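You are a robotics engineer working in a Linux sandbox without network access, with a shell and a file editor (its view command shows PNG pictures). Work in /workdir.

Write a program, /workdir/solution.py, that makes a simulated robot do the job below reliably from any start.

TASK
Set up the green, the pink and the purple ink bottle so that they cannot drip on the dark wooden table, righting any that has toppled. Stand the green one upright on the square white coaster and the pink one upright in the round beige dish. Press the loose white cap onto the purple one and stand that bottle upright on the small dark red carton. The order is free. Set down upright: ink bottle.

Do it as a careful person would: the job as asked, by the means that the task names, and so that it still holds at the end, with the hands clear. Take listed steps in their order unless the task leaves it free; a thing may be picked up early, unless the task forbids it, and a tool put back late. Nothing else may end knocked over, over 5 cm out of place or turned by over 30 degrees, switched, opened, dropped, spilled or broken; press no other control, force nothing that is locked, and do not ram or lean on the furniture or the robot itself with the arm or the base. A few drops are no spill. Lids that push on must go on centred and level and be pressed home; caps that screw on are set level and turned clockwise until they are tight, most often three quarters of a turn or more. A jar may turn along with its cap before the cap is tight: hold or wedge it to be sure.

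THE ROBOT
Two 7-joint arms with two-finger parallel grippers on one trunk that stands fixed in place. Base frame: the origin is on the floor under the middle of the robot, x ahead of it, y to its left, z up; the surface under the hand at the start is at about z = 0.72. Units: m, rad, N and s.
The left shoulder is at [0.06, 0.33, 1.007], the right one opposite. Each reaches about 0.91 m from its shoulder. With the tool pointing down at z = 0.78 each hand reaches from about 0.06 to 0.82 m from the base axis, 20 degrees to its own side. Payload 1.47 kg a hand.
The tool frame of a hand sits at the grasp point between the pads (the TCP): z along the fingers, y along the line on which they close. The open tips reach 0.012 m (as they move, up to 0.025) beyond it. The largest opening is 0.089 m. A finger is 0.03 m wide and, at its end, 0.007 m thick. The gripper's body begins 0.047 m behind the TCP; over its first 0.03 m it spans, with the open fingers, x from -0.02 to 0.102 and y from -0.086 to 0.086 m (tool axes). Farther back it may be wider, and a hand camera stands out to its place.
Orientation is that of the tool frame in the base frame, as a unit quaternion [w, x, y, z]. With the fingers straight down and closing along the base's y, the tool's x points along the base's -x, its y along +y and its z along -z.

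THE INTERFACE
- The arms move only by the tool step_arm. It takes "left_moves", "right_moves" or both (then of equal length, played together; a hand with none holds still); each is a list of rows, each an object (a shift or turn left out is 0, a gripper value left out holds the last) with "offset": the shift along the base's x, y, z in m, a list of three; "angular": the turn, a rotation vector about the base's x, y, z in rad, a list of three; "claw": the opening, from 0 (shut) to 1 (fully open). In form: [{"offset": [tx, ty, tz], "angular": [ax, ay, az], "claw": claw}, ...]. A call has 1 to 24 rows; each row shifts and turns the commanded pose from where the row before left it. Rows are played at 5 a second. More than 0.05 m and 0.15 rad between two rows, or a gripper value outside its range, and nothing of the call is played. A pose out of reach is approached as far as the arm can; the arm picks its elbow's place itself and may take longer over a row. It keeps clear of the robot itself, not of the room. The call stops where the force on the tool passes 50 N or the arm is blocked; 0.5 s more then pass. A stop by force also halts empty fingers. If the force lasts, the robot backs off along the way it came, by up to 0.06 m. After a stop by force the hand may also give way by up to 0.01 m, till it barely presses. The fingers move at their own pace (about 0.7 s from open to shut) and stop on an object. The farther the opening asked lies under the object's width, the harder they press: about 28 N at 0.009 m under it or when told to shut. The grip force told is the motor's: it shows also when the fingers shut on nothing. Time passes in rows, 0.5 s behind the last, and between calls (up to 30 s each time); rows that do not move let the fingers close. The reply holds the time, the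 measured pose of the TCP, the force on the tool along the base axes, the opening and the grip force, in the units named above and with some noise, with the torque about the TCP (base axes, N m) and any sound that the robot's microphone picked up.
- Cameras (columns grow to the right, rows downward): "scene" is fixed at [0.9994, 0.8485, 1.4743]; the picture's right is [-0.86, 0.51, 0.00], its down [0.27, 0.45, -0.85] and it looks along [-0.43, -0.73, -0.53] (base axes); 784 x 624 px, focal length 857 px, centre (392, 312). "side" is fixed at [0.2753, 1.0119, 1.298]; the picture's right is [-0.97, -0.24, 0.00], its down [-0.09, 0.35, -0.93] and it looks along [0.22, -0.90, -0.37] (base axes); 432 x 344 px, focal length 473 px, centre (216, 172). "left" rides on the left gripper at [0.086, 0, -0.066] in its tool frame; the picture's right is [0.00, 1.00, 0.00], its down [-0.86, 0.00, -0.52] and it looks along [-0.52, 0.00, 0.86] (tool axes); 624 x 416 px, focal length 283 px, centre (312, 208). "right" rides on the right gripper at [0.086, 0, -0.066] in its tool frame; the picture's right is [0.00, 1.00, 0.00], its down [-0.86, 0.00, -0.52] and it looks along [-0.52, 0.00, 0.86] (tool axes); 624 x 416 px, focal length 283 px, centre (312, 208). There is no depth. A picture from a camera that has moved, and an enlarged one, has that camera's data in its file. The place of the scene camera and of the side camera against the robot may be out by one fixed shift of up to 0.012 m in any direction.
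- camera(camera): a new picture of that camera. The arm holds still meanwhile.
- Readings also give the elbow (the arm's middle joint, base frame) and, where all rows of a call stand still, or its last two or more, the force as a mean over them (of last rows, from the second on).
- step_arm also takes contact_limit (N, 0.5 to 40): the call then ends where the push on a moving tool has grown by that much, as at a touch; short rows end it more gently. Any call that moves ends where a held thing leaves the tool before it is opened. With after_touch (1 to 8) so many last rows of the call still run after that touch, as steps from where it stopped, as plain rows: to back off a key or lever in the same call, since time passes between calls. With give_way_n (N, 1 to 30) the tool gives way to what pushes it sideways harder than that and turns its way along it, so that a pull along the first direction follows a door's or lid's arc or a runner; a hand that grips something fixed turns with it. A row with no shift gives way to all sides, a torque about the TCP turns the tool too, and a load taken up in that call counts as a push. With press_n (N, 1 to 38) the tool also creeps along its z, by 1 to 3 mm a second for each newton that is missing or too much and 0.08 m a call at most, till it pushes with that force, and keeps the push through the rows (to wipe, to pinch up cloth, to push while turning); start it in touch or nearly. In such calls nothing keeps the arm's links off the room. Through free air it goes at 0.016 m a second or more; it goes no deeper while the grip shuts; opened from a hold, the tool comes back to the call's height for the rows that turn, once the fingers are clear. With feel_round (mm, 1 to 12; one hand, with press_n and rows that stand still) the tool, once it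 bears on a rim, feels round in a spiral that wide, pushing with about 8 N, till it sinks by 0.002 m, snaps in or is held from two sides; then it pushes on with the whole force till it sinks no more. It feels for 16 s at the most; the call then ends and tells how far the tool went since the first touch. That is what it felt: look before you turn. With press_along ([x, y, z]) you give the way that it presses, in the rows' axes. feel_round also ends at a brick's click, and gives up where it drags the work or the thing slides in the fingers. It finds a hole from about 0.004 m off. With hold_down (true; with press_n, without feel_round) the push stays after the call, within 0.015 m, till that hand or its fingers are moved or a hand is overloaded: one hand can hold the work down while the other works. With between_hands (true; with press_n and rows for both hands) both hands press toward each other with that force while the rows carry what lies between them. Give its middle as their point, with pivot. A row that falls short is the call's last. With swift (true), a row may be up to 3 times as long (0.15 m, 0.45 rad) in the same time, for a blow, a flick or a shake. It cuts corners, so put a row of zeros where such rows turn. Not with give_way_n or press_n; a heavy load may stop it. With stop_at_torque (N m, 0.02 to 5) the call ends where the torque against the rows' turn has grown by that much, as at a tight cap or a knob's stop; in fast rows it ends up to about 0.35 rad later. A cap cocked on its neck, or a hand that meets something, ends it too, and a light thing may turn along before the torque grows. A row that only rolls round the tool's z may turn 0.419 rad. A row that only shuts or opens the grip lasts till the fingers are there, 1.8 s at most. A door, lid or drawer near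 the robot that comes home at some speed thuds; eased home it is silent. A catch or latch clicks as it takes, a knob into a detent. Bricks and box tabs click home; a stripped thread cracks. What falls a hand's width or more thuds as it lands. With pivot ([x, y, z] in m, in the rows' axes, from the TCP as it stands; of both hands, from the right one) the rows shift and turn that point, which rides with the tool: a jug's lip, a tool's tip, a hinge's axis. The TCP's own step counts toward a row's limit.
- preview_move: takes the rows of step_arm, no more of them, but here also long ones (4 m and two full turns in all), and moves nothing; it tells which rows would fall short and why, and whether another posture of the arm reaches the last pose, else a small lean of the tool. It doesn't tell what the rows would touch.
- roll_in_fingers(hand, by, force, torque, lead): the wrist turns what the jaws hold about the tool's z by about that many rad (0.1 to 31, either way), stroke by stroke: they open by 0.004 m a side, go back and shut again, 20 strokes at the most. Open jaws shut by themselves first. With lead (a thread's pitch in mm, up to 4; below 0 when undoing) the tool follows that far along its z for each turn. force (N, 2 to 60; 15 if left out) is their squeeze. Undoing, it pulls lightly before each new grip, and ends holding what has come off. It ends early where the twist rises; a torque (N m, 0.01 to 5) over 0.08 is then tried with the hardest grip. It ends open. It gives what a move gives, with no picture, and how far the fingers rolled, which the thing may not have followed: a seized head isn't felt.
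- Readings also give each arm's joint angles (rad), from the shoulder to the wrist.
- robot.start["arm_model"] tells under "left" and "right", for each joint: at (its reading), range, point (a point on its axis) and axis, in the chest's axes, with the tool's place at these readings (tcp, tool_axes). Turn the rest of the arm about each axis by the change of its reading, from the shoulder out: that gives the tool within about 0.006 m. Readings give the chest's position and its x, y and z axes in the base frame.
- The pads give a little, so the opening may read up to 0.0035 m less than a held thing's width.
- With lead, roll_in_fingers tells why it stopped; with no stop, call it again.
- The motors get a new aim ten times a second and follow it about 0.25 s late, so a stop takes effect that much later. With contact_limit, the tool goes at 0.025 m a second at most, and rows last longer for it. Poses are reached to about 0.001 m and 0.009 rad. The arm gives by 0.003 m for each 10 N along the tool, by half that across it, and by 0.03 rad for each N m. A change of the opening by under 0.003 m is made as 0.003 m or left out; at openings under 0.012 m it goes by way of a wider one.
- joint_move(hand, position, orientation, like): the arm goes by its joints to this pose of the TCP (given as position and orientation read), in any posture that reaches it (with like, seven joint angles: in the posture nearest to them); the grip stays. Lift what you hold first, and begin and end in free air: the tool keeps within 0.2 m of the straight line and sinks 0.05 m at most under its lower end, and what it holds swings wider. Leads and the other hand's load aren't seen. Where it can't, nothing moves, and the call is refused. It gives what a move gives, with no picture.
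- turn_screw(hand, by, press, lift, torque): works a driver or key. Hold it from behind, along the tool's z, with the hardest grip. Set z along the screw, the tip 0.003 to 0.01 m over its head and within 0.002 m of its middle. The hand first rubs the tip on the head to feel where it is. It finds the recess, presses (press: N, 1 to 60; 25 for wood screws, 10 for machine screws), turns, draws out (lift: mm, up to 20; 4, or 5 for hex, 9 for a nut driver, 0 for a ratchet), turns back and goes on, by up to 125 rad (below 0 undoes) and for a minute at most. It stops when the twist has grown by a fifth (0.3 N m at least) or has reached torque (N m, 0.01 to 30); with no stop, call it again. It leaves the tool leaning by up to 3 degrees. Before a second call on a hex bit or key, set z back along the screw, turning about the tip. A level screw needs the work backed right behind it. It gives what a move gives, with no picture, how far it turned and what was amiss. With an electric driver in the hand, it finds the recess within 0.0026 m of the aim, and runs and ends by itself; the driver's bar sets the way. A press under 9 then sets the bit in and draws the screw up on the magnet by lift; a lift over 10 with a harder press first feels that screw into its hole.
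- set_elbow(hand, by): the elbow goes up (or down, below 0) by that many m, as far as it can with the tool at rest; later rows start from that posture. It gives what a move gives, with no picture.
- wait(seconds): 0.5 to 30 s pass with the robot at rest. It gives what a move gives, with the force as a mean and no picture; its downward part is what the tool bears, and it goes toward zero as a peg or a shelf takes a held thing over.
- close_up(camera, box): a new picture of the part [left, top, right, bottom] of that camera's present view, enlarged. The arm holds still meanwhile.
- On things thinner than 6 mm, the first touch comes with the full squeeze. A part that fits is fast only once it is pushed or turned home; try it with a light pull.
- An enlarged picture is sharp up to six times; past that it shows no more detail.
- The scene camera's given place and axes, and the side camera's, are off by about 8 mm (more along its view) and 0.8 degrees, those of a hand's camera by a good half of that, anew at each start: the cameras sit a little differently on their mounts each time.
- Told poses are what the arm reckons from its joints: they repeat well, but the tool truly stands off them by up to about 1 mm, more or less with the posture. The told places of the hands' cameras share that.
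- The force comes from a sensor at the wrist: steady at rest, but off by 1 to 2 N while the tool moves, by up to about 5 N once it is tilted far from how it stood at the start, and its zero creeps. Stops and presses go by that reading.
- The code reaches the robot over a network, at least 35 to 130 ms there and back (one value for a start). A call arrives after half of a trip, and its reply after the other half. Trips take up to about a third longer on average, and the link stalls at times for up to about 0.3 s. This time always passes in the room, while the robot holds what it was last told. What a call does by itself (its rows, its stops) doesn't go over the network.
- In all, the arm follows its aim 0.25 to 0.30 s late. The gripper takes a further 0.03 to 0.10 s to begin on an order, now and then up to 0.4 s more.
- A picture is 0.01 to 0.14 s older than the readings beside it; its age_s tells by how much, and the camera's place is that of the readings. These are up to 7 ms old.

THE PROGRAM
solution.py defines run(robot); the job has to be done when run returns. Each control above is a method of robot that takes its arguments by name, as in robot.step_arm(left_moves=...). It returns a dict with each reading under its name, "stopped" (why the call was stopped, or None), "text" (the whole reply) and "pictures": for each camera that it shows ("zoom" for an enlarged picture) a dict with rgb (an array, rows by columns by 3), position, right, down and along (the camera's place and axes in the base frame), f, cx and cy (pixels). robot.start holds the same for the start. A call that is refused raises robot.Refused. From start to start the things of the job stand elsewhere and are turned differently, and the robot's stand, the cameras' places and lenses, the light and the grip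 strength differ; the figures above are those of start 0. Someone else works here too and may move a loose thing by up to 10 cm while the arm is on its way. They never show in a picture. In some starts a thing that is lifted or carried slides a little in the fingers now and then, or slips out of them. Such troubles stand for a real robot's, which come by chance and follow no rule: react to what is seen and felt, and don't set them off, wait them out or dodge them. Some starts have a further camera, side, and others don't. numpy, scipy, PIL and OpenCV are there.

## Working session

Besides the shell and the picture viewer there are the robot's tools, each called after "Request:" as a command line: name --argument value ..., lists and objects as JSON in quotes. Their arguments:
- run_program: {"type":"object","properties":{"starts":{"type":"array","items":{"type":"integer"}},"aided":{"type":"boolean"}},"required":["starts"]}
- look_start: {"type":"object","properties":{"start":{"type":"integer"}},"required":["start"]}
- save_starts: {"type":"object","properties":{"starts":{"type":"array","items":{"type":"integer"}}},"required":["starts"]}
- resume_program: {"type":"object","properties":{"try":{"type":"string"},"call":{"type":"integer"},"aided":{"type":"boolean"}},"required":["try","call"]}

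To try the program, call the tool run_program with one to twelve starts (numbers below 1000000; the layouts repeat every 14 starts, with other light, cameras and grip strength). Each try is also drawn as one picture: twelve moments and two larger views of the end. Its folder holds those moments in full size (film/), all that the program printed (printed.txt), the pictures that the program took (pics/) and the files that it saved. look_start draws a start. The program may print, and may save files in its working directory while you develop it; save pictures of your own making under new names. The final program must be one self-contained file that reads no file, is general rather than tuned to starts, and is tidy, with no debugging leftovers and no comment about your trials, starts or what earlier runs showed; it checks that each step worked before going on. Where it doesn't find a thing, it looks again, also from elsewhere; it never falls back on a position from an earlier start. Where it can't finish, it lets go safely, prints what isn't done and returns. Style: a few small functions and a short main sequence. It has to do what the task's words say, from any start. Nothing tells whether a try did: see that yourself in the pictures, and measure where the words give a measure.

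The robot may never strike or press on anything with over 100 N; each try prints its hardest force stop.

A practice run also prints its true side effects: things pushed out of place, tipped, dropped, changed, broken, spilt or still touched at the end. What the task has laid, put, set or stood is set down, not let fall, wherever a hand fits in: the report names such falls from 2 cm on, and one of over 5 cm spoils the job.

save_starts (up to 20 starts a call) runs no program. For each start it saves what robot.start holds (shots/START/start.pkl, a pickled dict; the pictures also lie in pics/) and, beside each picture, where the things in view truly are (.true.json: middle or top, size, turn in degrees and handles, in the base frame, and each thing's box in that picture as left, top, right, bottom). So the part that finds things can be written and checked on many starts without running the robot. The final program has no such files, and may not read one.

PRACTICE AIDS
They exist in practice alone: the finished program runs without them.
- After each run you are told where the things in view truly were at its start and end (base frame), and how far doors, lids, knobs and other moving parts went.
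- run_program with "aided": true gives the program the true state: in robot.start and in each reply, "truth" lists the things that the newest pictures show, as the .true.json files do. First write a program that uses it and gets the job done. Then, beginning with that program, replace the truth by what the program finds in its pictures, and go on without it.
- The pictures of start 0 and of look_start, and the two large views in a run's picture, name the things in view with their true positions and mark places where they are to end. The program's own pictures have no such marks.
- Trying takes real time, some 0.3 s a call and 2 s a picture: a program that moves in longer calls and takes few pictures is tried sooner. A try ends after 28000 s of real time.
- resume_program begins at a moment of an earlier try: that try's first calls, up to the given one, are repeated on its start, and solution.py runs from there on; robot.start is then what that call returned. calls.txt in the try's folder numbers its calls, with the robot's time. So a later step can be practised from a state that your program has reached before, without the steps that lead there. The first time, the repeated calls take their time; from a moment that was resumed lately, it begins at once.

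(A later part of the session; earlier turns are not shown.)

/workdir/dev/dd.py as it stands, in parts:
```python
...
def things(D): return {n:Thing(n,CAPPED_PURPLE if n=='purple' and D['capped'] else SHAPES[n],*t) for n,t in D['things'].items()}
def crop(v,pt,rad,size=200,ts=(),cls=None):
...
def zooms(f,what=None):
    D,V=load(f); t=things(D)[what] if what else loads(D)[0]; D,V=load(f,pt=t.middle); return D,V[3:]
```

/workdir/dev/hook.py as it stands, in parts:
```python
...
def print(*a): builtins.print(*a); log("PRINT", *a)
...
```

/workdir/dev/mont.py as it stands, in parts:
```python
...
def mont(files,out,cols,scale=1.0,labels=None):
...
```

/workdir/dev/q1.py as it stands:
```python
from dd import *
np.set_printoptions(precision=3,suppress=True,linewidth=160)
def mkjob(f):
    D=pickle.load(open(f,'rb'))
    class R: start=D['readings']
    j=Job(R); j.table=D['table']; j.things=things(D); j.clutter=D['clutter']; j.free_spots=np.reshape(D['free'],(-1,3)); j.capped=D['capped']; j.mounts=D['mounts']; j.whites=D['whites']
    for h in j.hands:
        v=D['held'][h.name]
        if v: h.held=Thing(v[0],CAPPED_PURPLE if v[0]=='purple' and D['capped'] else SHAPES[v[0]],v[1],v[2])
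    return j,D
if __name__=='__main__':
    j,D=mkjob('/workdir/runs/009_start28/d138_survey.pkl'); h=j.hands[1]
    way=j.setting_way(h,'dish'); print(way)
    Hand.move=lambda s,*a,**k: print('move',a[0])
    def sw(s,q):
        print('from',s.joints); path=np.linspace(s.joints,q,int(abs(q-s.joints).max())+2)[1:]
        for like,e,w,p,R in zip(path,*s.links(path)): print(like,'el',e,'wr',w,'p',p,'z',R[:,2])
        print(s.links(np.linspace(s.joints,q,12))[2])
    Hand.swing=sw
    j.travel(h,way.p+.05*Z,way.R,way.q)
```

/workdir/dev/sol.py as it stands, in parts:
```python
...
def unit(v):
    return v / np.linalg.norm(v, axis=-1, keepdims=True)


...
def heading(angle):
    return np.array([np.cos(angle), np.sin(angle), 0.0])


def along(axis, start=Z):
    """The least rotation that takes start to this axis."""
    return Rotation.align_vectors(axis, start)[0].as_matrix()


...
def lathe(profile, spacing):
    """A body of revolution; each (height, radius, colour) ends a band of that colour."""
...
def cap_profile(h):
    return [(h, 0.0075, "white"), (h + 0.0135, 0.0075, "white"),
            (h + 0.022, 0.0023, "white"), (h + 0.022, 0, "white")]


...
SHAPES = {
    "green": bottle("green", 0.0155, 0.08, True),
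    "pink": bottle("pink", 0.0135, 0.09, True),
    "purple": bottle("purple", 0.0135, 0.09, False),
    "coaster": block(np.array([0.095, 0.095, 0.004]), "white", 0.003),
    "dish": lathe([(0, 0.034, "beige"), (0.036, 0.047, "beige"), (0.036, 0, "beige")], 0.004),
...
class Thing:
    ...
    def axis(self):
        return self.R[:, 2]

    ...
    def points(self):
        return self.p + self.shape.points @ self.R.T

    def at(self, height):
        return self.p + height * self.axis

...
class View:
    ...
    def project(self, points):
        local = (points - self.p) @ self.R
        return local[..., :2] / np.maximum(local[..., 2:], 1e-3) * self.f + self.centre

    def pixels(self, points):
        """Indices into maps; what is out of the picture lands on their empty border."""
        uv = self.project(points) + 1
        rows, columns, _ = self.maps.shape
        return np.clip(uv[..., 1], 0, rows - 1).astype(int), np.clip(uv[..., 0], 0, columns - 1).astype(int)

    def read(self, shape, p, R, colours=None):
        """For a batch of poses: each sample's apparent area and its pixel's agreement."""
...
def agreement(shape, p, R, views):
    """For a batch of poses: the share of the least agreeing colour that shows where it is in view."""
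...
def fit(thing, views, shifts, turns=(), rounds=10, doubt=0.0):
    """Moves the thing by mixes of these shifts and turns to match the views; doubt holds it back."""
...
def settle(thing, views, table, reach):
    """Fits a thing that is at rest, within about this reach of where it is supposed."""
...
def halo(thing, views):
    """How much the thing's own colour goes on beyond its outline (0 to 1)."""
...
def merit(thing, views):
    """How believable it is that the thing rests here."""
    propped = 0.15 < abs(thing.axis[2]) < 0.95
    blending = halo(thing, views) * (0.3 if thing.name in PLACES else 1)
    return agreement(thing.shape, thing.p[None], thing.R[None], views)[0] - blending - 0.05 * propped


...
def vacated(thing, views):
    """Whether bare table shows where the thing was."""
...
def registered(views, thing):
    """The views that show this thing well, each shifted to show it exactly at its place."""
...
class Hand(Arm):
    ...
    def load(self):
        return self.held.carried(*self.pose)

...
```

View /workdir/dev/m0.png

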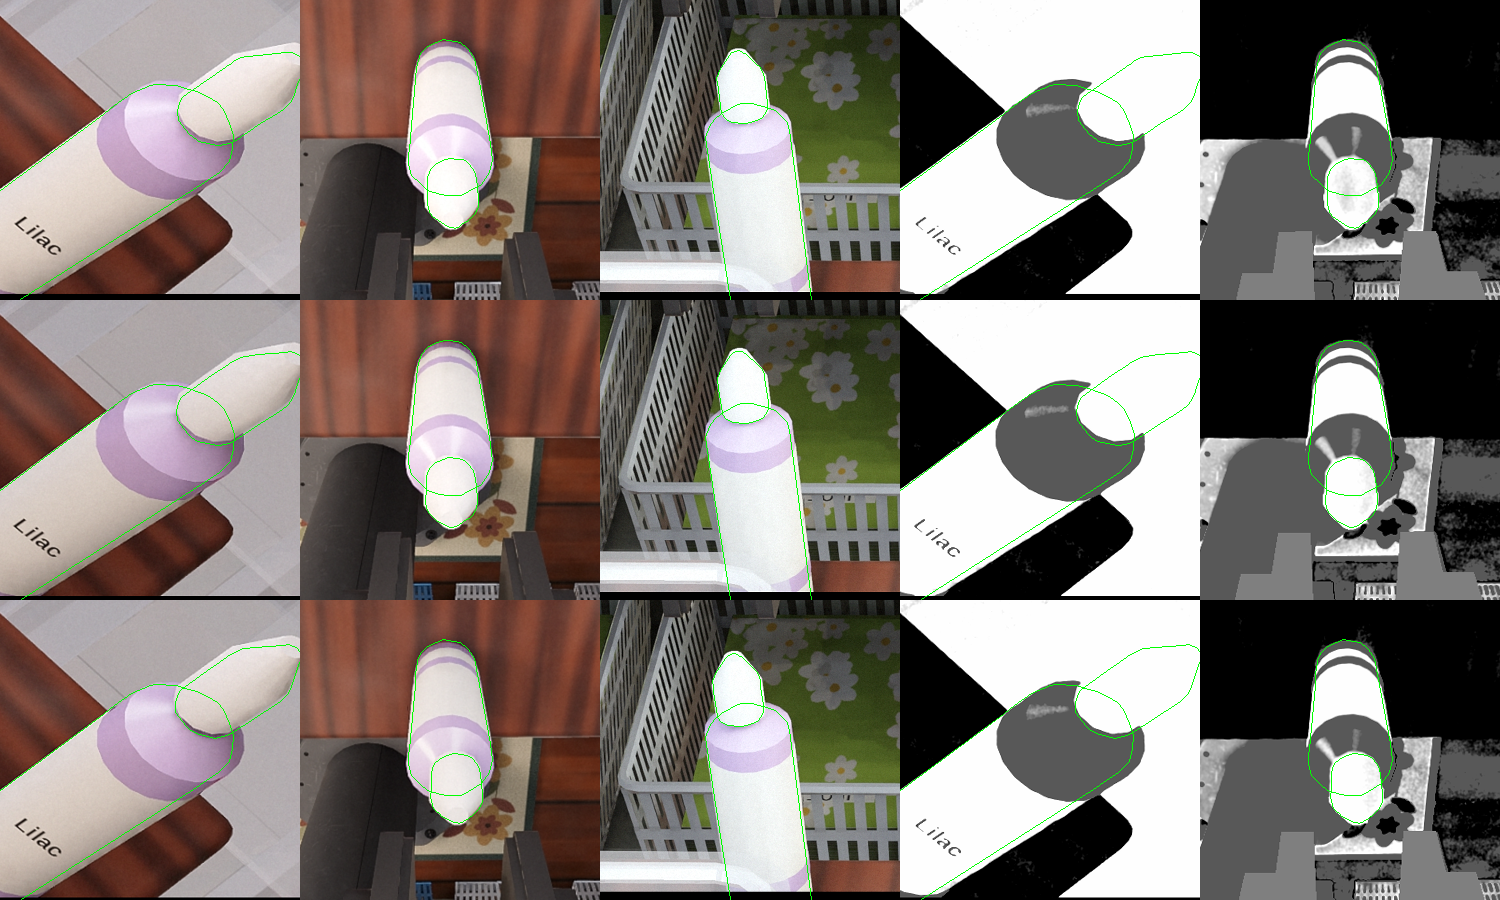

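```bash
cd /workdir/runs; grep -H "vacated?" 01[3-9]*/log.txt | awk '{print $1,$4,$5}' | sed 's/\/log.txt://' | sort | uniq -c | awk '{print $2,$3,$4,$1}' | column -c 200; echo; for d in 01[3-9]*/; do echo -n "$d $(grep -c PRESS_CAP $d/log.txt) "; done; echo; grep -H "vacated? [a-z]* True" 01[3-9]*/log.txt | cut -c1-150 | head -30
```

```text
013_start28/ 1 013_start37/ 1 014_start29/ 1 014_start31/ 1 014_start36/ 1 015_start100/ 1 015_start101/ 1 015_start102/ 1 015_start103/ 1 015_start104/ 1 015_start105/ 1 015_start106/ 1 015_start107/ 1 015_start109/ 1 015_start110/ 1 015_start111/ 1 015_start113/ 1 016_start200/ 1 016_start201/ 1 016_start202/ 1 016_start203/ 0 016_start204/ 1 016_start205/ 1 016_start207/ 1 016_start208/ 1 016_start209/ 1 016_start210/ 1 016_start211/ 1 016_start213/ 1 017_start203/ 0 018_start203/ 1 019_start114/ 0 019_start115/ 1 019_start116/ 7 019_start117/ 1 019_start118/ 1 019_start119/ 1 019_start120/ 1 019_start121/ 1 019_start123/ 2 019_start124/ 1 
015_start100/log.txt: 182.4 vacated? dish True [[0.21, 0.2], [0.18, 0.0], [0.03, 0.24]]
015_start100/log.txt: 203.8 vacated? dish True [[0.21, 0.19], [0.22, 0.0], [0.02, 0.25]]
015_start100/log.txt: 222.4 vacated? dish True [[0.2, 0.23], [0.23, 0.01], [0.04, 0.25]]
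015_start102/log.txt: 188.6 vacated? dish True [[0.16, 0.2], [0.13, 0.33], [0.03, 0.05]]
016_start213/log.txt: 107.9 vacated? dish True [[0.68, 0.27], [0.06, 0.35], [0.47, 0.27]]
019_start114/log.txt: 231.7 vacated? dish True [[0.43, 0.29], [0.33, 0.25], [0.06, 0.27]]
019_start114/log.txt: 320.9 vacated? dish True [[0.31, 0.33], [0.13, 0.35], [0.0, 0.0]]
019_start114/log.txt: 407.8 vacated? dish True [[0.41, 0.32], [0.28, 0.45], [0.07, 0.31]]
019_start114/log.txt: 474.4 vacated? dish True [[0.42, 0.3], [0.18, 0.51], [0.07, 0.3]]
019_start114/log.txt: 540.7 vacated? dish True [[0.43, 0.31], [0.19, 0.38], [0.01, 0.1]]
019_start114/log.txt: 606.3 vacated? dish True [[0.38, 0.32], [0.27, 0.44], [0.07, 0.31]]
019_start114/log.txt: 664.6 vacated? dish True [[0.4, 0.33], [0.27, 0.49], [0.07, 0.3]]
019_start114/log.txt: 726.4 vacated? dish True [[0.38, 0.35], [0.3, 0.45], [0.06, 0.31]]
019_start114/log.txt: 796.6 vacated? dish True [[0.44, 0.31], [0.13, 0.46], [0.03, 0.07]]
019_start114/log.txt: 861.8 vacated? dish True [[0.45, 0.33], [0.12, 0.36], [0.0, 0.0]]
019_start114/log.txt: 924.4 vacated? dish True [[0.44, 0.34], [0.09, 0.45], [0.0, 0.0]]
019_start114/log.txt: 986.4 vacated? dish True [[0.42, 0.3], [0.27, 0.49], [0.05, 0.31]]
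019_start114/log.txt:1047.9 vacated? dish True [[0.38, 0.31], [0.12, 0.42], [0.0, 0.0]]
019_start114/log.txt:1108.3 vacated? dish True [[0.35, 0.32], [0.13, 0.33], [0.0, 0.0]]
019_start114/log.txt:1173.4 vacated? dish True [[0.44, 0.31], [0.27, 0.47], [0.06, 0.31]]bash: column: command not found
```

```bash
cd /workdir/dev; cat > q21.py <<'E'
from q1 import *
import glob
ims=[]
fs=sorted(glob.glob('../runs/015_start10[02]/*vacated.pkl'))[2:]+sorted(glob.glob('../runs/019_start114/*vacated.pkl'))[:1]+glob.glob('../runs/016_start213/*vacated.pkl')
for f in fs:
    D,V=load(f,3); T=things(D); d=T['dish']; print(f, 'pink' in T and T['pink'].p, d.p)
    for v in V:
        ims+=[crop(v,d.middle,.07,200,[d]),crop(v,d.middle,.07,200,[d],'beige')]
        log=np.log((cv2.GaussianBlur(v.rgb.astype(np.float32),(0,0),.8)+8)/np.float32(D['whites'][v.camera]+8))
        a,b=log[...,0]-log[...,1],log[...,2]-log[...,1]; val=np.dstack([np.degrees(np.arctan2(b,a)),np.hypot(a,b),log.mean(2)])
        top=d.points[d.points[:,2]>d.p[2]+.0355]; r,c=v.pixels(top); ok=v.maps[r,c,0]!=0
        if ok.sum()>10: print('  ',v.camera,'dish',np.percentile(val[r[ok]-1,c[ok]-1],[10,50,90],axis=0).T.round(2).tolist())
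        tb=v.maps[1:-1,1:-1,0]>.9; print('      table',np.percentile(val[tb],[10,50,90],axis=0).T.round(2).astype(float).round(2).tolist())
mont(ims,'m0.png',6)
E
python q21.py | sed 's/\([0-9]\.[0-9][0-9]\)[0-9]*/\1/g'
```

```text
../runs/015_start100/d221_vacated.pkl False [0.52 0.12 0.72 ]
   left dish [[-30.75, -22.22, 15.95], [0.18, 0.27, 0.4], [-0.91, -0.61, -0.34]]
      table [[-17.23, -10.55, -4.9], [0.28, 0.38, 0.57], [-1.37, -1.03, -0.66]]
   right dish [[-35.0, -32.16, -20.65], [0.37, 0.48, 0.53], [-1.53, -1.31, -1.08]]
      table [[-22.73, -16.2, -9.86], [0.18, 0.29, 0.5], [-1.55, -1.02, -0.61]]
   scene dish [[-73.14, -36.88, -1.14], [0.02, 0.24, 0.46], [-1.17, -0.5, -0.16]]
      table [[-21.67, -17.76, -12.13], [0.35, 0.5, 0.63], [-1.72, -1.37, -1.12]]
../runs/015_start102/d170_vacated.pkl False [0.47 0.18 0.72 ]
   left dish [[-31.9, -18.95, 26.28], [0.09, 0.31, 0.6], [-1.1, -0.76, -0.29]]
      table [[-17.88, -11.68, -5.38], [0.25, 0.35, 0.51], [-1.51, -1.14, -0.82]]
   right dish [[-39.92, -35.39, 11.51], [0.04, 0.2, 0.35], [-0.78, -0.52, -0.07]]
      table [[-22.27, -16.05, -8.17], [0.21, 0.28, 0.45], [-1.5, -0.85, -0.59]]
   scene dish [[-38.47, -32.23, -13.86], [0.15, 0.37, 0.5], [-1.37, -0.99, -0.5]]
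      table [[-20.93, -12.59, -5.07], [0.22, 0.33, 0.53], [-2.18, -1.46, -0.96]]
../runs/019_start114/d185_vacated.pkl [0.52 0.12 0.72] [0.52 0.12 0.72 ]
   left dish [[-27.47, -13.99, 23.99], [0.04, 0.23, 0.39], [-0.83, -0.48, -0.13]]
      table [[-16.59, -9.48, -4.68], [0.3, 0.42, 0.57], [-1.5, -1.11, -0.81]]
   right dish [[-34.02, -29.29, -8.97], [0.11, 0.2, 0.33], [-0.76, -0.62, -0.19]]
      table [[-22.33, -14.04, -7.01], [0.22, 0.31, 0.48], [-1.62, -1.08, -0.72]]
   scene dish [[-92.0, -32.72, -4.11], [0.01, 0.18, 0.45], [-1.26, -0.71, -0.22]]
      table [[-17.73, -13.01, -7.35], [0.2, 0.29, 0.41], [-1.46, -1.03, -0.75]]
../runs/016_start213/d067_vacated.pkl [ 0.70 -0.01  0.73] [0.51 0.07  0.72 ]
   left dish [[-41.99, -18.92, -14.67], [0.21, 0.42, 0.55], [-1.67, -1.3, -0.17]]
      table [[-21.19, -17.0, -9.08], [0.22, 0.36, 0.54], [-1.33, -0.95, -0.71]]
   right dish [[-45.93, -41.24, -17.75], [0.13, 0.21, 0.57], [-1.18, -0.17, -0.06]]
      table [[-20.89, -15.53, -7.62], [0.3, 0.45, 0.59], [-1.78, -1.11, -0.77]]
   scene dish [[-42.06, -21.37, -16.76], [0.19, 0.52, 0.65], [-1.66, -1.43, -0.22]]
      table [[-22.37, -18.94, -13.92], [0.37, 0.5, 0.61], [-1.66, -1.31, -1.06]]
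```

View /workdir/dev/m0.png

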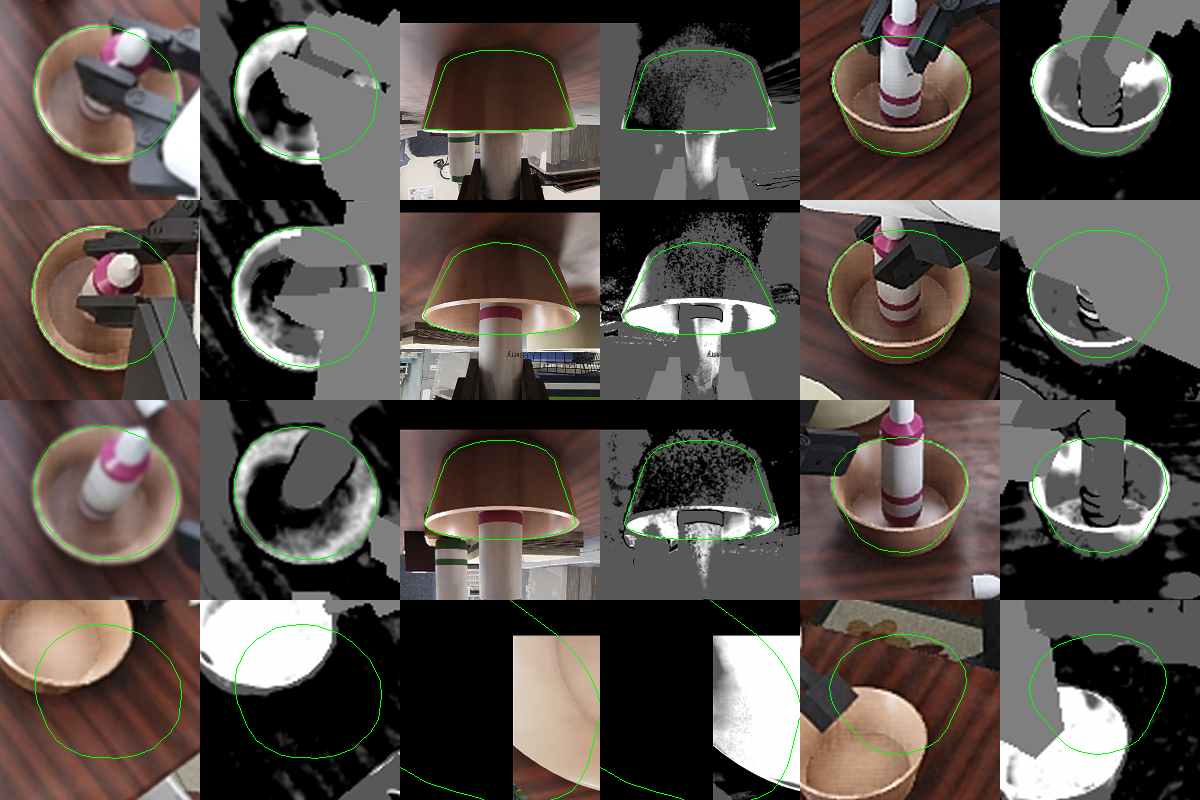

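```bash
cd /workdir/dev; grep -v "^ *[0-9.]*   *#" ../runs/019_start123/log.txt | grep -E "cap|PRINT" | cut -c1-160 | head -50; ls ../runs/019_start123/*.pkl | xargs -n1 basename | tr '\n' ' '; grep -h "^ *[0-9.]*     dish" ../runs/01[5-9]*/log.txt | awk '{print $NF}' | sort -n | head -20 | tr '\n' ' '
```

```text
  46.0 loose cap cap p[0.5314, 0.0301, 0.72] a[0.0, 0.0, 1.0] err [1.4, 0.1, -0.0] tilt 0/0 merit 0.91
  46.0 cap on top cap p[0.6258, -0.0658, 0.81] a[0.0, 0.0, 1.0] err [-33.2, -49.8, 87.0] tilt 0/90 off [10.9, -31.3, 0.0] views 9 merit 0.28
  46.0 SURVEY table 0.7200 undone ['pink', 'green', 'purple', 'cap']
  46.0     cap p[0.5314, 0.0301, 0.72] a[0.0, 0.0, 1.0] err [1.4, 0.1, -0.0] tilt 0/0 merit 0.91
  46.0 PLAN cap right cost 0.7 a0 h19 hd0/15 gap16/30
  46.0 taking cap right cost 0.7 a0 h19 hd0/15 gap16/30
  85.0 refit cap p[0.5308, 0.0301, 0.72] a[0.0, 0.0, 1.0] err [0.8, 0.1, -0.0] tilt 0/0
  94.1 PRINT Looking again: drill: cap let fall
 145.6 loose cap cap p[0.6378, 0.2655, 0.72] a[0.0, 0.0, 1.0] err [0.8, -0.5, 4.0] tilt 0/90 merit 0.86
 145.6 cap on top cap p[0.6167, -0.0691, 0.81] a[0.0, 0.0, 1.0] err [-42.3, -53.1, 87.0] tilt 0/90 off [2.2, -34.5, 0.0] views 9 merit 0.22
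 145.6 SURVEY table 0.7200 undone ['pink', 'green', 'purple', 'cap']
 145.6     cap p[0.6378, 0.2655, 0.72] a[0.0, 0.0, 1.0] err [0.8, -0.5, 4.0] tilt 0/90 merit 0.86
 145.6 PLAN cap left cost 1.3 a0 h19 hd15/-15 gap8/28
 145.6 taking cap left cost 1.3 a0 h19 hd15/-15 gap8/28
 169.4 refit cap p[0.6364, 0.2648, 0.72] a[0.0, 0.0, 1.0] err [-0.6, -1.2, 4.0] tilt 0/90
 176.6 PRINT Looking again: the fingers did not close on the cap
 222.3 loose cap cap p[0.6379, 0.2659, 0.72] a[0.0, 0.0, 1.0] err [0.9, -1.1, 4.0] tilt 0/90 merit 0.82
 222.3 SURVEY table 0.7200 undone ['pink', 'green', 'purple', 'cap']
 222.3     cap p[0.6379, 0.2659, 0.72] a[0.0, 0.0, 1.0] err [0.9, -1.1, 4.0] tilt 0/90 merit 0.82
 222.3 PLAN cap left cost 1.3 a0 h19 hd15/-15 gap8/28
 222.3 taking cap left cost 1.3 a0 h19 hd15/-15 gap8/28
 244.1 refit cap p[0.6367, 0.2658, 0.72] a[0.0, 0.0, 1.0] err [-0.3, -1.2, 4.0] tilt 0/90
 253.4 PRINT Looking again: the fingers did not close on the cap
 303.9 loose cap cap p[0.6377, 0.266, 0.72] a[0.0, 0.0, 1.0] err [0.7, -1.0, 4.0] tilt 0/90 merit 0.87
 303.9 SURVEY table 0.7200 undone ['pink', 'green', 'purple', 'cap']
 303.9     cap p[0.6377, 0.266, 0.72] a[0.0, 0.0, 1.0] err [0.7, -1.0, 4.0] tilt 0/90 merit 0.87
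 303.9 PLAN cap left cost 1.3 a0 h19 hd15/0 gap8/30
 303.9 taking cap left cost 1.3 a0 h19 hd15/0 gap8/30
 327.1 refit cap p[0.6369, 0.266, 0.72] a[0.0, 0.0, 1.0] err [-0.1, -1.0, 4.0] tilt 0/90
 335.4 PRINT Looking again: the fingers did not close on the cap
 385.7 loose cap cap p[0.6376, 0.2665, 0.72] a[0.0, 0.0, 1.0] err [1.6, -0.5, 4.0] tilt 0/90 merit 0.81
 385.7 SURVEY table 0.7200 undone ['pink', 'green', 'purple', 'cap']
 385.7     cap p[0.6376, 0.2665, 0.72] a[0.0, 0.0, 1.0] err [1.6, -0.5, 4.0] tilt 0/90 merit 0.81
 385.7 PLAN cap left cost 1.3 a0 h19 hd15/15 gap8/30
 385.7 taking cap left cost 1.3 a0 h19 hd15/15 gap8/30
 409.6 refit cap p[0.6364, 0.2656, 0.72] a[0.0, 0.0, 1.0] err [0.4, -1.4, 4.0] tilt 0/90
 416.9 PRINT Looking again: the fingers did not close on the cap
 466.9 loose cap cap p[0.6374, 0.2665, 0.72] a[0.0, 0.0, 1.0] err [0.4, -0.5, 4.0] tilt 0/90 merit 0.86
 466.9 SURVEY table 0.7200 undone ['pink', 'green', 'purple', 'cap']
 466.9     cap p[0.6374, 0.2665, 0.72] a[0.0, 0.0, 1.0] err [0.4, -0.5, 4.0] tilt 0/90 merit 0.86
 466.9 PLAN cap left cost 1.6 a0 h19 hd29/-15 gap6/27
 466.9 taking cap left cost 1.6 a0 h19 hd29/-15 gap6/27
 490.8 refit cap p[0.6365, 0.2657, 0.72] a[0.0, 0.0, 1.0] err [-0.5, -1.3, 4.0] tilt 0/90
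 512.8 refit cap p[0.6103, -0.0327, 0.81] a[0.0, 0.0, 1.0] err [-2.7, 1.3, 4.0] tilt 0/90
 519.9 PLAN cap right cost 1.7 a12 h19 hd-15/15 gap6/29
 519.9 taking cap right cost 1.7 a12 h19 hd-15/15 gap6/29
 530.8 refit cap p[0.6095, -0.0319, 0.81] a[0.0, 0.0, 1.0] err [-3.5, 2.1, 4.0] tilt 0/90
 552.5 refit cap p[0.6162, -0.0339, 0.81] a[0.0, 0.0, 1.0] err [-2.8, 1.1, 4.0] tilt 0/90
 561.1 PLAN cap right cost 1.8 a12 h19 hd29/15 gap5/29
 647.4 PLAN cap right cost 1.8 a12 h19 hd29/15 gap5/29
d039_survey.pkl d054_look.pkl d1033_survey.pkl d103_survey.pkl d1050_look.pkl d1103_survey.pkl d1138_survey.pkl d1173_survey.pkl d117_look.pkl d1208_survey.pkl d1241_survey.pkl d162_survey.pkl d176_look.pkl d226_survey.pkl d240_look.pkl d289_survey.pkl d303_look.pkl d351_survey.pkl d366_look.pkl d385_look.pkl d398_look.pkl d417_look.pkl d436_look.pkl d452_look.pkl d471_look.pkl d488_look.pkl d498_look.pkl d530_look.pkl d545_look.pkl d561_look.pkl d579_look.pkl d595_look.pkl d612_look.pkl d660_survey.pkl d674_look.pkl d723_survey.pkl d737_look.pkl d786_survey.pkl d800_look.pkl d818_look.pkl d832_look.pkl d851_look.pkl d894_survey.pkl d908_look.pkl d925_look.pkl d969_survey.pkl d982_look.pkl 0.40 0.41 0.41 0.42 0.42 0.42 0.42 0.42 0.42 0.43 0.43 0.44 0.44 0.44 0.44 0.46 0.46 0.48 0.49 0.49 
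```

```bash
cd /workdir/dev; cat > q22.py <<'E'
from q1 import *
ims=[]
D,V=load('../runs/019_start123/d103_survey.pkl'); T=things(D); c=T['cap']
best=[]
for a in np.arange(0,6.28,.785):
    t=replace(c,p=c.p-heading(a)*.009+Z*.0075,R=along(heading(a))); t=settle(t,V,D['table'],.002); best.append(t)
    print(t.p,t.axis,'agree %.2f halo %.2f merit %.2f'%(agreement(t.shape,t.p[None],t.R[None],V)[0],halo(t,V),merit(t,V)))
t=c;print(t.p,t.axis,'agree %.2f halo %.2f merit %.2f'%(agreement(t.shape,t.p[None],t.R[None],V)[0],halo(t,V),merit(t,V)))
b=max(best,key=lambda t:merit(t,V))
ims+=[crop(v,c.middle,.03,160,[c]) for v in V]+[crop(v,c.middle,.03,160,[b]) for v in V]
D,V=zooms('../runs/019_start123/d117_look.pkl','cap'); ims+=[crop(v,c.middle,.03,160,[c]) for v in V]+[crop(v,c.middle,.03,160,[b]) for v in V]
for t in (c,b):
    t=settle(t,V,D['table'],.002);print('zoom',t.p,t.axis,'agree %.2f halo %.2f merit %.2f'%(agreement(t.shape,t.p[None],t.R[None],V)[0],halo(t,V),merit(t,V)))
mont(ims,'m0.png',9)
E
python q22.py
```

```text
[0.634 0.258 0.727] [0.391 0.92  0.   ] agree 0.95 halo 0.10 merit 0.86
[0.635 0.257 0.727] [0.321 0.947 0.   ] agree 0.96 halo 0.09 merit 0.87
[0.634 0.257 0.727] [0.362 0.932 0.   ] agree 0.96 halo 0.10 merit 0.87
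[0.634 0.258 0.727] [ 0.343  0.939 -0.   ] agree 0.96 halo 0.09 merit 0.87
[0.643 0.272 0.727] [-0.711 -0.704 -0.   ] agree 0.94 halo 0.11 merit 0.83
[0.644 0.272 0.727] [-0.732 -0.681  0.   ] agree 0.94 halo 0.11 merit 0.83
[0.639 0.274 0.727] [-0.12  -0.993  0.   ] agree 0.94 halo 0.12 merit 0.82
[0.638 0.274 0.727] [-0.059 -0.998  0.   ] agree 0.94 halo 0.11 merit 0.83
[0.638 0.265 0.72 ] [0. 0. 1.] agree 0.94 halo 0.08 merit 0.86
zoom [0.636 0.265 0.72 ] [0. 0. 1.] agree 0.93 halo 0.17 merit 0.76
zoom [0.633 0.256 0.727] [0.359 0.933 0.   ] agree 0.98 halo 0.24 merit 0.74
```

View /workdir/dev/m0.png

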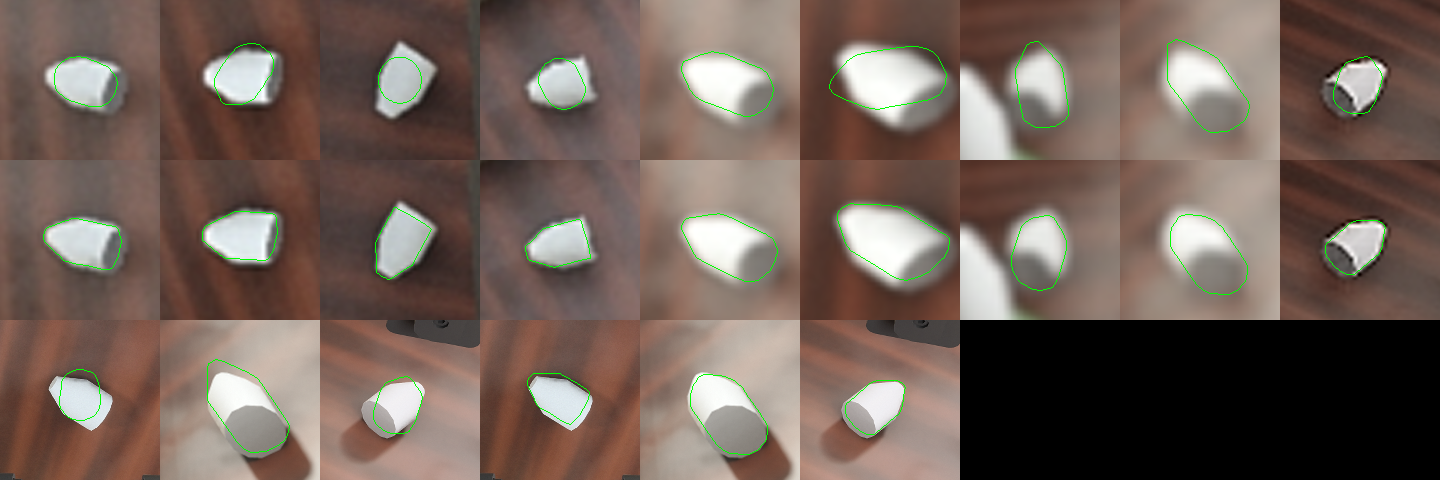

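```bash
cd /workdir/dev; nproc; cat > q23.py <<'E'
from q1 import *
import glob,re,sys
from multiprocessing import Pool
def ring(thing, views, out):
    shares = []
    for view in views:
        outline = view.project(thing.points)
        outline = outline[cv2.convexHull(np.float32(outline), returnPoints=False)[:, 0]]
        outline = outline + unit(outline - outline.mean(0)) * view.f * out / np.linalg.norm(thing.p - view.p)
        ring = np.linspace(outline, np.roll(outline, 1, 0), 4, endpoint=False).reshape(-1, 2)
        u, v = np.clip(ring + 1, 0, np.array(view.maps.shape[1::-1]) - 1).astype(int).T
        shares += list(view.maps[v, u, np.bincount(thing.shape.colours).argmax()])
    return np.mean([s > 0 for s in shares if s] or [1])
def cover(t,V):
    s=0
    for v in V:
        a,g=v.read(t.shape,t.p[None],t.R[None]); s+=(a*g).sum()*np.sum((v.p-t.middle)**2)
    return s/len(V)/2.7e-4
def one(f):
    D,V=load(f); T=things(D)
    if 'cap' not in T or T['cap'].p[2]>D['table']+.02: return
    c=T['cap']; m=c.middle*[1,1,0]+Z*D['table']
    C=[settle(replace(c,p=m,R=np.eye(3)),V,D['table'],.002)]+[settle(replace(c,p=m-heading(a)*.010,R=along(heading(a))),V,D['table'],.002) for a in np.arange(0,6.28,.785)]
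    ag=np.array([agreement(t.shape,t.p[None],t.R[None],V)[0] for t in C])
    S={'r7':ag-[ring(t,V,.007) for t in C],'r3':ag-[ring(t,V,.003) for t in C],'r2':ag-[ring(t,V,.002) for t in C],'cov':np.array([cover(t,V) for t in C])}
    o=f[8:].replace('_survey.pkl','').replace('_start','_')+(' U' if c.upright else ' L')
    for k,s in S.items():
        b=1+s[1:].argmax(); fl=[s[i] for i in range(1,9) if C[i].axis@C[b].axis<0] or [0]
        o+=' | %s u%.2f l%.2f f%.2f %4d'%(k,s[0],s[b],max(fl),np.degrees(np.arctan2(C[b].axis[1],C[b].axis[0])))
    return o
fs=[]
for d in sorted(glob.glob('../runs/01[89]*')): fs+=sorted(glob.glob(d+'/d???_survey.pkl'))[:3]
fs+=sorted(glob.glob('../runs/016_start203/d???_survey.pkl'))[1:4]
with Pool(3) as p:
    for o in p.imap(one,fs):
        if o: print(o,flush=True)
E
OMP_NUM_THREADS=1 python q23.py
```

```text
2
018_203/d040 L | r7 u0.43 l0.64 f0.49  128 | r3 u0.38 l0.65 f0.53  132 | r2 u0.30 l0.57 f0.49  132 | cov u0.87 l1.04 f0.94  132
018_203/d210 L | r7 u0.41 l0.60 f0.46  127 | r3 u0.37 l0.59 f0.46  130 | r2 u0.31 l0.51 f0.43  126 | cov u0.79 l0.93 f0.86  127
018_203/d264 L | r7 u0.58 l0.71 f0.64  128 | r3 u0.48 l0.67 f0.60  128 | r2 u0.38 l0.60 f0.53  128 | cov u0.86 l1.03 f0.94  131
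019_114/d041 U | r7 u0.96 l0.83 f0.83   99 | r3 u0.95 l0.82 f0.82  -79 | r2 u0.91 l0.78 f0.78  -79 | cov u0.64 l0.58 f0.58   99
019_114/d104 L | r7 u0.88 l0.99 f0.94   -4 | r3 u0.67 l0.96 f0.81   -6 | r2 u0.48 l0.84 f0.72   -6 | cov u0.71 l0.95 f0.87   -4
019_114/d225 L | r7 u0.89 l0.99 f0.95   -5 | r3 u0.65 l0.96 f0.82   -5 | r2 u0.49 l0.86 f0.70   -4 | cov u0.71 l0.96 f0.88   -5
019_115/d040 U | r7 u0.89 l0.75 f0.75 -103 | r3 u0.89 l0.75 f0.75 -103 | r2 u0.87 l0.74 f0.74 -103 | cov u0.62 l0.50 f0.49 -103
019_115/d106 L | r7 u0.88 l0.95 f0.91  -87 | r3 u0.62 l0.90 f0.79  -85 | r2 u0.48 l0.81 f0.67  -87 | cov u0.58 l0.70 f0.64  -86
019_116/d041 U | r7 u0.93 l0.78 f0.78  -83 | r3 u0.89 l0.74 f0.73  -91 | r2 u0.84 l0.70 f0.68  -78 | cov u0.76 l0.59 f0.59  -83
019_116/d102 L | r7 u0.89 l0.97 f0.89  119 | r3 u0.75 l0.97 f0.86  119 | r2 u0.62 l0.94 f0.77  119 | cov u0.64 l0.86 f0.75  118
019_117/d041 U | r7 u0.94 l0.81 f0.81  -89 | r3 u0.94 l0.80 f0.80   89 | r2 u0.90 l0.77 f0.77  -89 | cov u0.72 l0.63 f0.62  -89
019_117/d106 L | r7 u0.91 l0.97 f0.92  -25 | r3 u0.66 l0.94 f0.86  -27 | r2 u0.52 l0.87 f0.76  -27 | cov u0.77 l1.02 f0.93  -25
019_117/d177 L | r7 u0.81 l0.86 f0.82  -75 | r3 u0.61 l0.83 f0.72  -75 | r2 u0.48 l0.74 f0.62  -74 | cov u0.57 l0.71 f0.66  -76
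019_118/d040 U | r7 u0.93 l0.78 f0.78  -77 | r3 u0.93 l0.77 f0.76  -77 | r2 u0.90 l0.75 f0.74  -77 | cov u0.70 l0.55 f0.55  108
019_118/d105 L | r7 u0.83 l0.84 f0.80   17 | r3 u0.61 l0.82 f0.69   17 | r2 u0.49 l0.74 f0.63   17 | cov u0.69 l0.82 f0.75   17
019_119/d041 U | r7 u0.93 l0.78 f0.78   88 | r3 u0.92 l0.77 f0.76  -95 | r2 u0.88 l0.74 f0.73  -95 | cov u0.66 l0.54 f0.54  -90
019_119/d107 L | r7 u0.71 l0.79 f0.77  177 | r3 u0.49 l0.80 f0.70  177 | r2 u0.38 l0.72 f0.63  177 | cov u0.69 l0.90 f0.83 -179
019_120/d040 U | r7 u0.93 l0.82 f0.81  -73 | r3 u0.88 l0.77 f0.76  -73 | r2 u0.79 l0.71 f0.71  -73 | cov u0.74 l0.69 f0.66  -73
019_120/d101 L | r7 u0.65 l0.74 f0.69  177 | r3 u0.48 l0.70 f0.61  175 | r2 u0.39 l0.62 f0.55  175 | cov u0.70 l0.90 f0.84  174
019_121/d040 U | r7 u0.92 l0.78 f0.78  -76 | r3 u0.92 l0.76 f0.74  -80 | r2 u0.88 l0.72 f0.70  -76 | cov u0.71 l0.59 f0.58  -80
019_121/d104 U | r7 u0.91 l0.78 f0.78  107 | r3 u0.91 l0.75 f0.74  -71 | r2 u0.84 l0.70 f0.69  -71 | cov u0.68 l0.56 f0.56  -71
019_123/d039 U | r7 u0.91 l0.78 f0.78  -76 | r3 u0.86 l0.74 f0.74  -76 | r2 u0.82 l0.72 f0.72  106 | cov u0.65 l0.56 f0.56  -74
019_123/d103 U | r7 u0.87 l0.87 f0.85   70 | r3 u0.56 l0.70 f0.67   69 | r2 u0.42 l0.58 f0.58   70 | cov u0.84 l0.98 f0.96   68
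019_123/d162 U | r7 u0.82 l0.83 f0.80   68 | r3 u0.51 l0.67 f0.65   68 | r2 u0.39 l0.58 f0.53 -138 | cov u0.81 l0.93 f0.93   68
019_124/d041 U | r7 u0.94 l0.79 f0.79   76 | r3 u0.93 l0.79 f0.77   76 | r2 u0.89 l0.75 f0.75   95 | cov u0.73 l0.61 f0.60  -86
019_124/d103 U | r7 u0.95 l0.80 f0.80   76 | r3 u0.95 l0.79 f0.79   87 | r2 u0.90 l0.76 f0.75 -104 | cov u0.65 l0.53 f0.53  -90
016_203/d112 U | r7 u0.46 l0.62 f0.53  130 | r3 u0.43 l0.67 f0.56  130 | r2 u0.35 l0.57 f0.52  127 | cov u0.88 l1.05 f0.96  130
016_203/d285 U | r7 u0.45 l0.62 f0.50  130 | r3 u0.42 l0.65 f0.54  130 | r2 u0.36 l0.58 f0.49  130 | cov u0.88 l1.05 f0.97  130
016_203/d318 L | r7 u0.45 l0.61 f0.47  131 | r3 u0.43 l0.64 f0.53  130 | r2 u0.33 l0.58 f0.46  130 | cov u0.84 l0.98 f0.91  131
```

```bash
cd /workdir/dev; cat > q24.py <<'E'
from q1 import *
import glob,re,sys,copy
from multiprocessing import Pool
NUM=r'\[([^\]]*)\]'
def vec(s): return np.array([float(x) for x in s.split(',')])
cases=[]
for d in sorted(glob.glob('../runs/01[345789]*')):
    L=open(d+'/log.txt').read().split('\n'); n=0
    looks=sorted(int(x.split('/d')[-1].split('_')[0]) for x in glob.glob(d+'/d*_look.pkl'))
    for i,l in enumerate(L):
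        m=re.search(r'#(\d+)',l)
        if m: n=int(m[1])
        if 'cap on top' in l and 'err' in l and 'refit purple' in L[i-1] and 'err' in L[i-1] and 'tilt 0/0' in l:
            a,b=re.findall(NUM,L[i-1]),re.findall(NUM,l)
            tp=vec(a[0])*1e3-vec(a[2]); tc=vec(b[0])*1e3-vec(b[2]); k=min(x for x in looks if x>n)
            cases.append((d+'/d%03d_look.pkl'%k,(tc-tp)[:2],tp[:2]))
P=SHAPES['purple']; SIDE=P[(P.points[:,2]<.0828)]
SK=lathe([(0,.0075,'purple'),(.006,.0075,'purple')]+cap_profile(.006)[1:],.0012)
def one(c):
    f,off,tp=c; out=[]
    D,V0=zooms(f,'purple'); pu0=things(D)['purple']
    for shape,cs in ((P,0),(SIDE,0),(P,1),(SIDE,1)):
        V=[copy.copy(v) for v in V0]
        pu=fit(replace(pu0,shape=shape),V,[X*.002,Y*.002],doubt=.004); W=list(registered(V,pu)) or V
        cap=fit(Thing('cap',SK if cs else SHAPES['cap'],pu.at(.09-.006*cs),pu.R),W,pu.R.T[:2]*.0015)
        out.append(np.r_[(cap.p-pu.p)[:2]*1e3-off,pu.p[:2]*1e3-tp])
    return np.array(out)
np.set_printoptions(precision=1)
with Pool(2) as p:
    R=[]
    for c,o in zip(cases,p.imap(one,cases)):
        R.append(o); print(c[0][8:-9].replace('_start','_'),c[1].round(),*o[:,:2],'|',*o[:2,2:],flush=True)
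R=np.array(R); np.set_printoptions(precision=2); print('mean',R.mean(0),'rms',np.sqrt((R**2).mean(0)),sep='\n')
E
OMP_NUM_THREADS=1 python q24.py
```

```text
013_28/d107 [-1.  0.] [ 1.2 -0.2] [0.6 0. ] [0.7 0.2] [ 0.6 -0.1] | [ 0.2 -0.1] [ 0.2 -0.1]
013_37/d105 [0. 0.] [0.3 0.5] [0.3 0.6] [0.  0.7] [0.1 0.5] | [ 0.7 -0.8] [ 0.7 -0.4]
014_29/d090 [0. 0.] [-0.7  0. ] [-0.7 -0. ] [-0.7  0.1] [-0.7  0. ] | [ 0.7 -0.9] [ 0.4 -0.8]
014_31/d085 [0. 0.] [-0.7  0. ] [-0.8  0.1] [-0.6 -0. ] [-0.7  0.2] | [ 1.5 -0.3] [ 1.3 -0.2]
014_36/d089 [1. 0.] [-1.  -0.5] [-1.3 -0.6] [-1.  -0.4] [-1.3 -0.5] | [0.9 0.3] [0.9 0.2]
015_100/d088 [ 0. -0.] [ 0.2 -0. ] [-0.3 -0.3] [-0.  -0.5] [-0.5 -0.3] | [ 0.7 -0.8] [ 0.7 -1.3]
015_101/d086 [0. 0.] [-0.8 -0.5] [-0.6 -0.6] [-0.5 -0.5] [-0.5 -0.6] | [ 1.7 -0.3] [ 1.8 -0.2]
015_102/d086 [0. 1.] [-0.8 -1.1] [-0.6 -1.4] [-0.5 -1.2] [-0.5 -1.1] | [0.5 0.1] [0.5 0.2]
015_103/d089 [ 0. -0.] [ 0.4 -0.8] [ 0.2 -0.5] [ 0.3 -0.8] [-0.  -0.4] | [-0.1  1.7] [0.1 1.2]
015_104/d090 [0. 0.] [-0.1 -0.3] [-0.2 -0.4] [-0.3 -0.1] [-0.4 -0.2] | [0.6 0.3] [0.5 0.4]
015_105/d099 [ 0. -1.] [ 0. -0.] [-0.3  0. ] [-0.1  0.1] [-0.4 -0. ] | [-0.  -0.6] [-0.3 -0.5]
015_106/d186 [ 1. -0.] [-1.3 -0.2] [-1.1 -0.1] [-1.4 -0.2] [-1.3 -0.2] | [ 1.2 -0.1] [1.1 0. ]
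015_107/d087 [0. 0.] [-0.1  0.7] [-0.2  0.6] [-0.3  0.6] [-0.2  0.6] | [ 0.1 -0.3] [ 0.1 -0.3]
015_109/d094 [-1.  0.] [-0.1 -0.9] [ 0.5 -0.6] [ 0.  -0.7] [ 0.4 -0.6] | [0.2 0.4] [0.3 0.3]
015_110/d085 [0. 0.] [ 0.6 -0.3] [-0.1 -0.6] [ 0.4 -0.3] [-0.1 -0.6] | [ 0.7 -0.5] [ 0.6 -0.3]
015_111/d092 [-0.  0.] [ 0.5 -0.1] [-0.2 -0.2] [ 0.3 -0.3] [ 0.1 -0.4] | [0.5 0.4] [0.3 0.6]
015_113/d090 [-1.  0.] [ 0.3 -0.4] [ 0.3 -0.4] [ 0.1 -0.6] [ 0.4 -0.3] | [ 0.1 -0.4] [ 0.1 -0.4]
018_203/d981 [-1. -0.] [0.7 0.3] [0.6 0.2] [0.7 0.2] [0.5 0.2] | [-0.3  1.1] [-0.4  1.2]
019_115/d171 [0. 0.] [-1.  -0.3] [-0.7 -0. ] [-0.7 -0.1] [-0.7 -0. ] | [ 0.6 -0.6] [ 0.4 -0.7]
019_116/d173 [0. 0.] [-1.4 -0.4] [-0.8 -0.1] [-0.8 -0.3] [-0.6 -0.2] | [ 1.6 -0.4] [ 1.4 -0.8]
019_116/d243 [-1.  0.] [-1.4 -0.3] [-0.2 -0.2] [-0.1 -0.2] [-0.1 -0.3] | [ 0.7 -0.1] [ 0.7 -0.3]
019_116/d506 [0. 0.] [-1.9 -0.5] [-1.  -0.3] [-1.  -0.4] [-0.8 -0.3] | [ 1.6 -0.6] [ 1.6 -0.6]
019_116/d557 [0. 0.] [-1.9 -0.5] [-1.  -0.3] [-1.  -0.3] [-0.7 -0.4] | [ 1.5 -0.1] [ 1.4 -0.5]
019_116/d627 [ 2. -1.] [-2.4 -0.6] [-1.2 -0.5] [-1.3 -0.5] [-1.2 -0.6] | [ 1.8 -0.4] [ 1.4 -0.5]
019_116/d754 [0. 0.] [-1.4 -0.8] [-0.7 -0.7] [-0.8 -0.5] [-0.6 -0.5] | [ 1.2 -0.2] [ 1.2 -0.4]
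019_116/d822 [0. 1.] [-1.6 -1.2] [-1.1 -1. ] [-1.  -1.1] [-1.  -1.1] | [ 1.6 -0.2] [ 1.6 -0. ]
019_117/d243 [0. 0.] [ 0.7 -0.9] [-0.1 -0.4] [ 0.1 -0.9] [-0.4 -0.5] | [-0.2 -0.1] [-0.1 -0.1]
019_118/d288 [0. 0.] [-0.4 -0.5] [-0.2 -0.3] [-0.4 -0.5] [-0.4 -0.3] | [ 1.  -0.4] [ 0.8 -0.7]
019_119/d324 [0. 0.] [ 0.1 -0.5] [-0.5 -0.5] [-0.4 -0.7] [-0.6 -0.6] | [0.5 0.6] [0.4 0.5]
019_120/d224 [-0.  0.] [-0.2 -0.4] [-0.3 -0.4] [-0.6 -0.4] [-0.3 -0.4] | [1.5 0.3] [ 1.2 -0.2]
019_121/d169 [0. 0.] [0.  0.8] [-0.1  0.6] [-0.   0.6] [-0.1  0.6] | [-0.2 -0.1] [-0.1  0.2]
019_124/d161 [0. 0.] [ 0.4 -0.5] [-0.4 -0.8] [ 0.  -0.5] [-0.2 -0.8] | [ 0.6 -0.4] [ 0.6 -0.4]
mean
[[-0.44 -0.33  0.74 -0.11]
 [-0.38 -0.28  0.67 -0.15]
 [-0.34 -0.3   0.77 -0.11]
 [-0.39 -0.28  0.68 -0.18]]
rms
[[1.   0.56 0.97 0.55]
 [0.64 0.52 0.89 0.56]
 [0.64 0.53 0.97 0.58]
 [0.62 0.49 0.91 0.54]]
```

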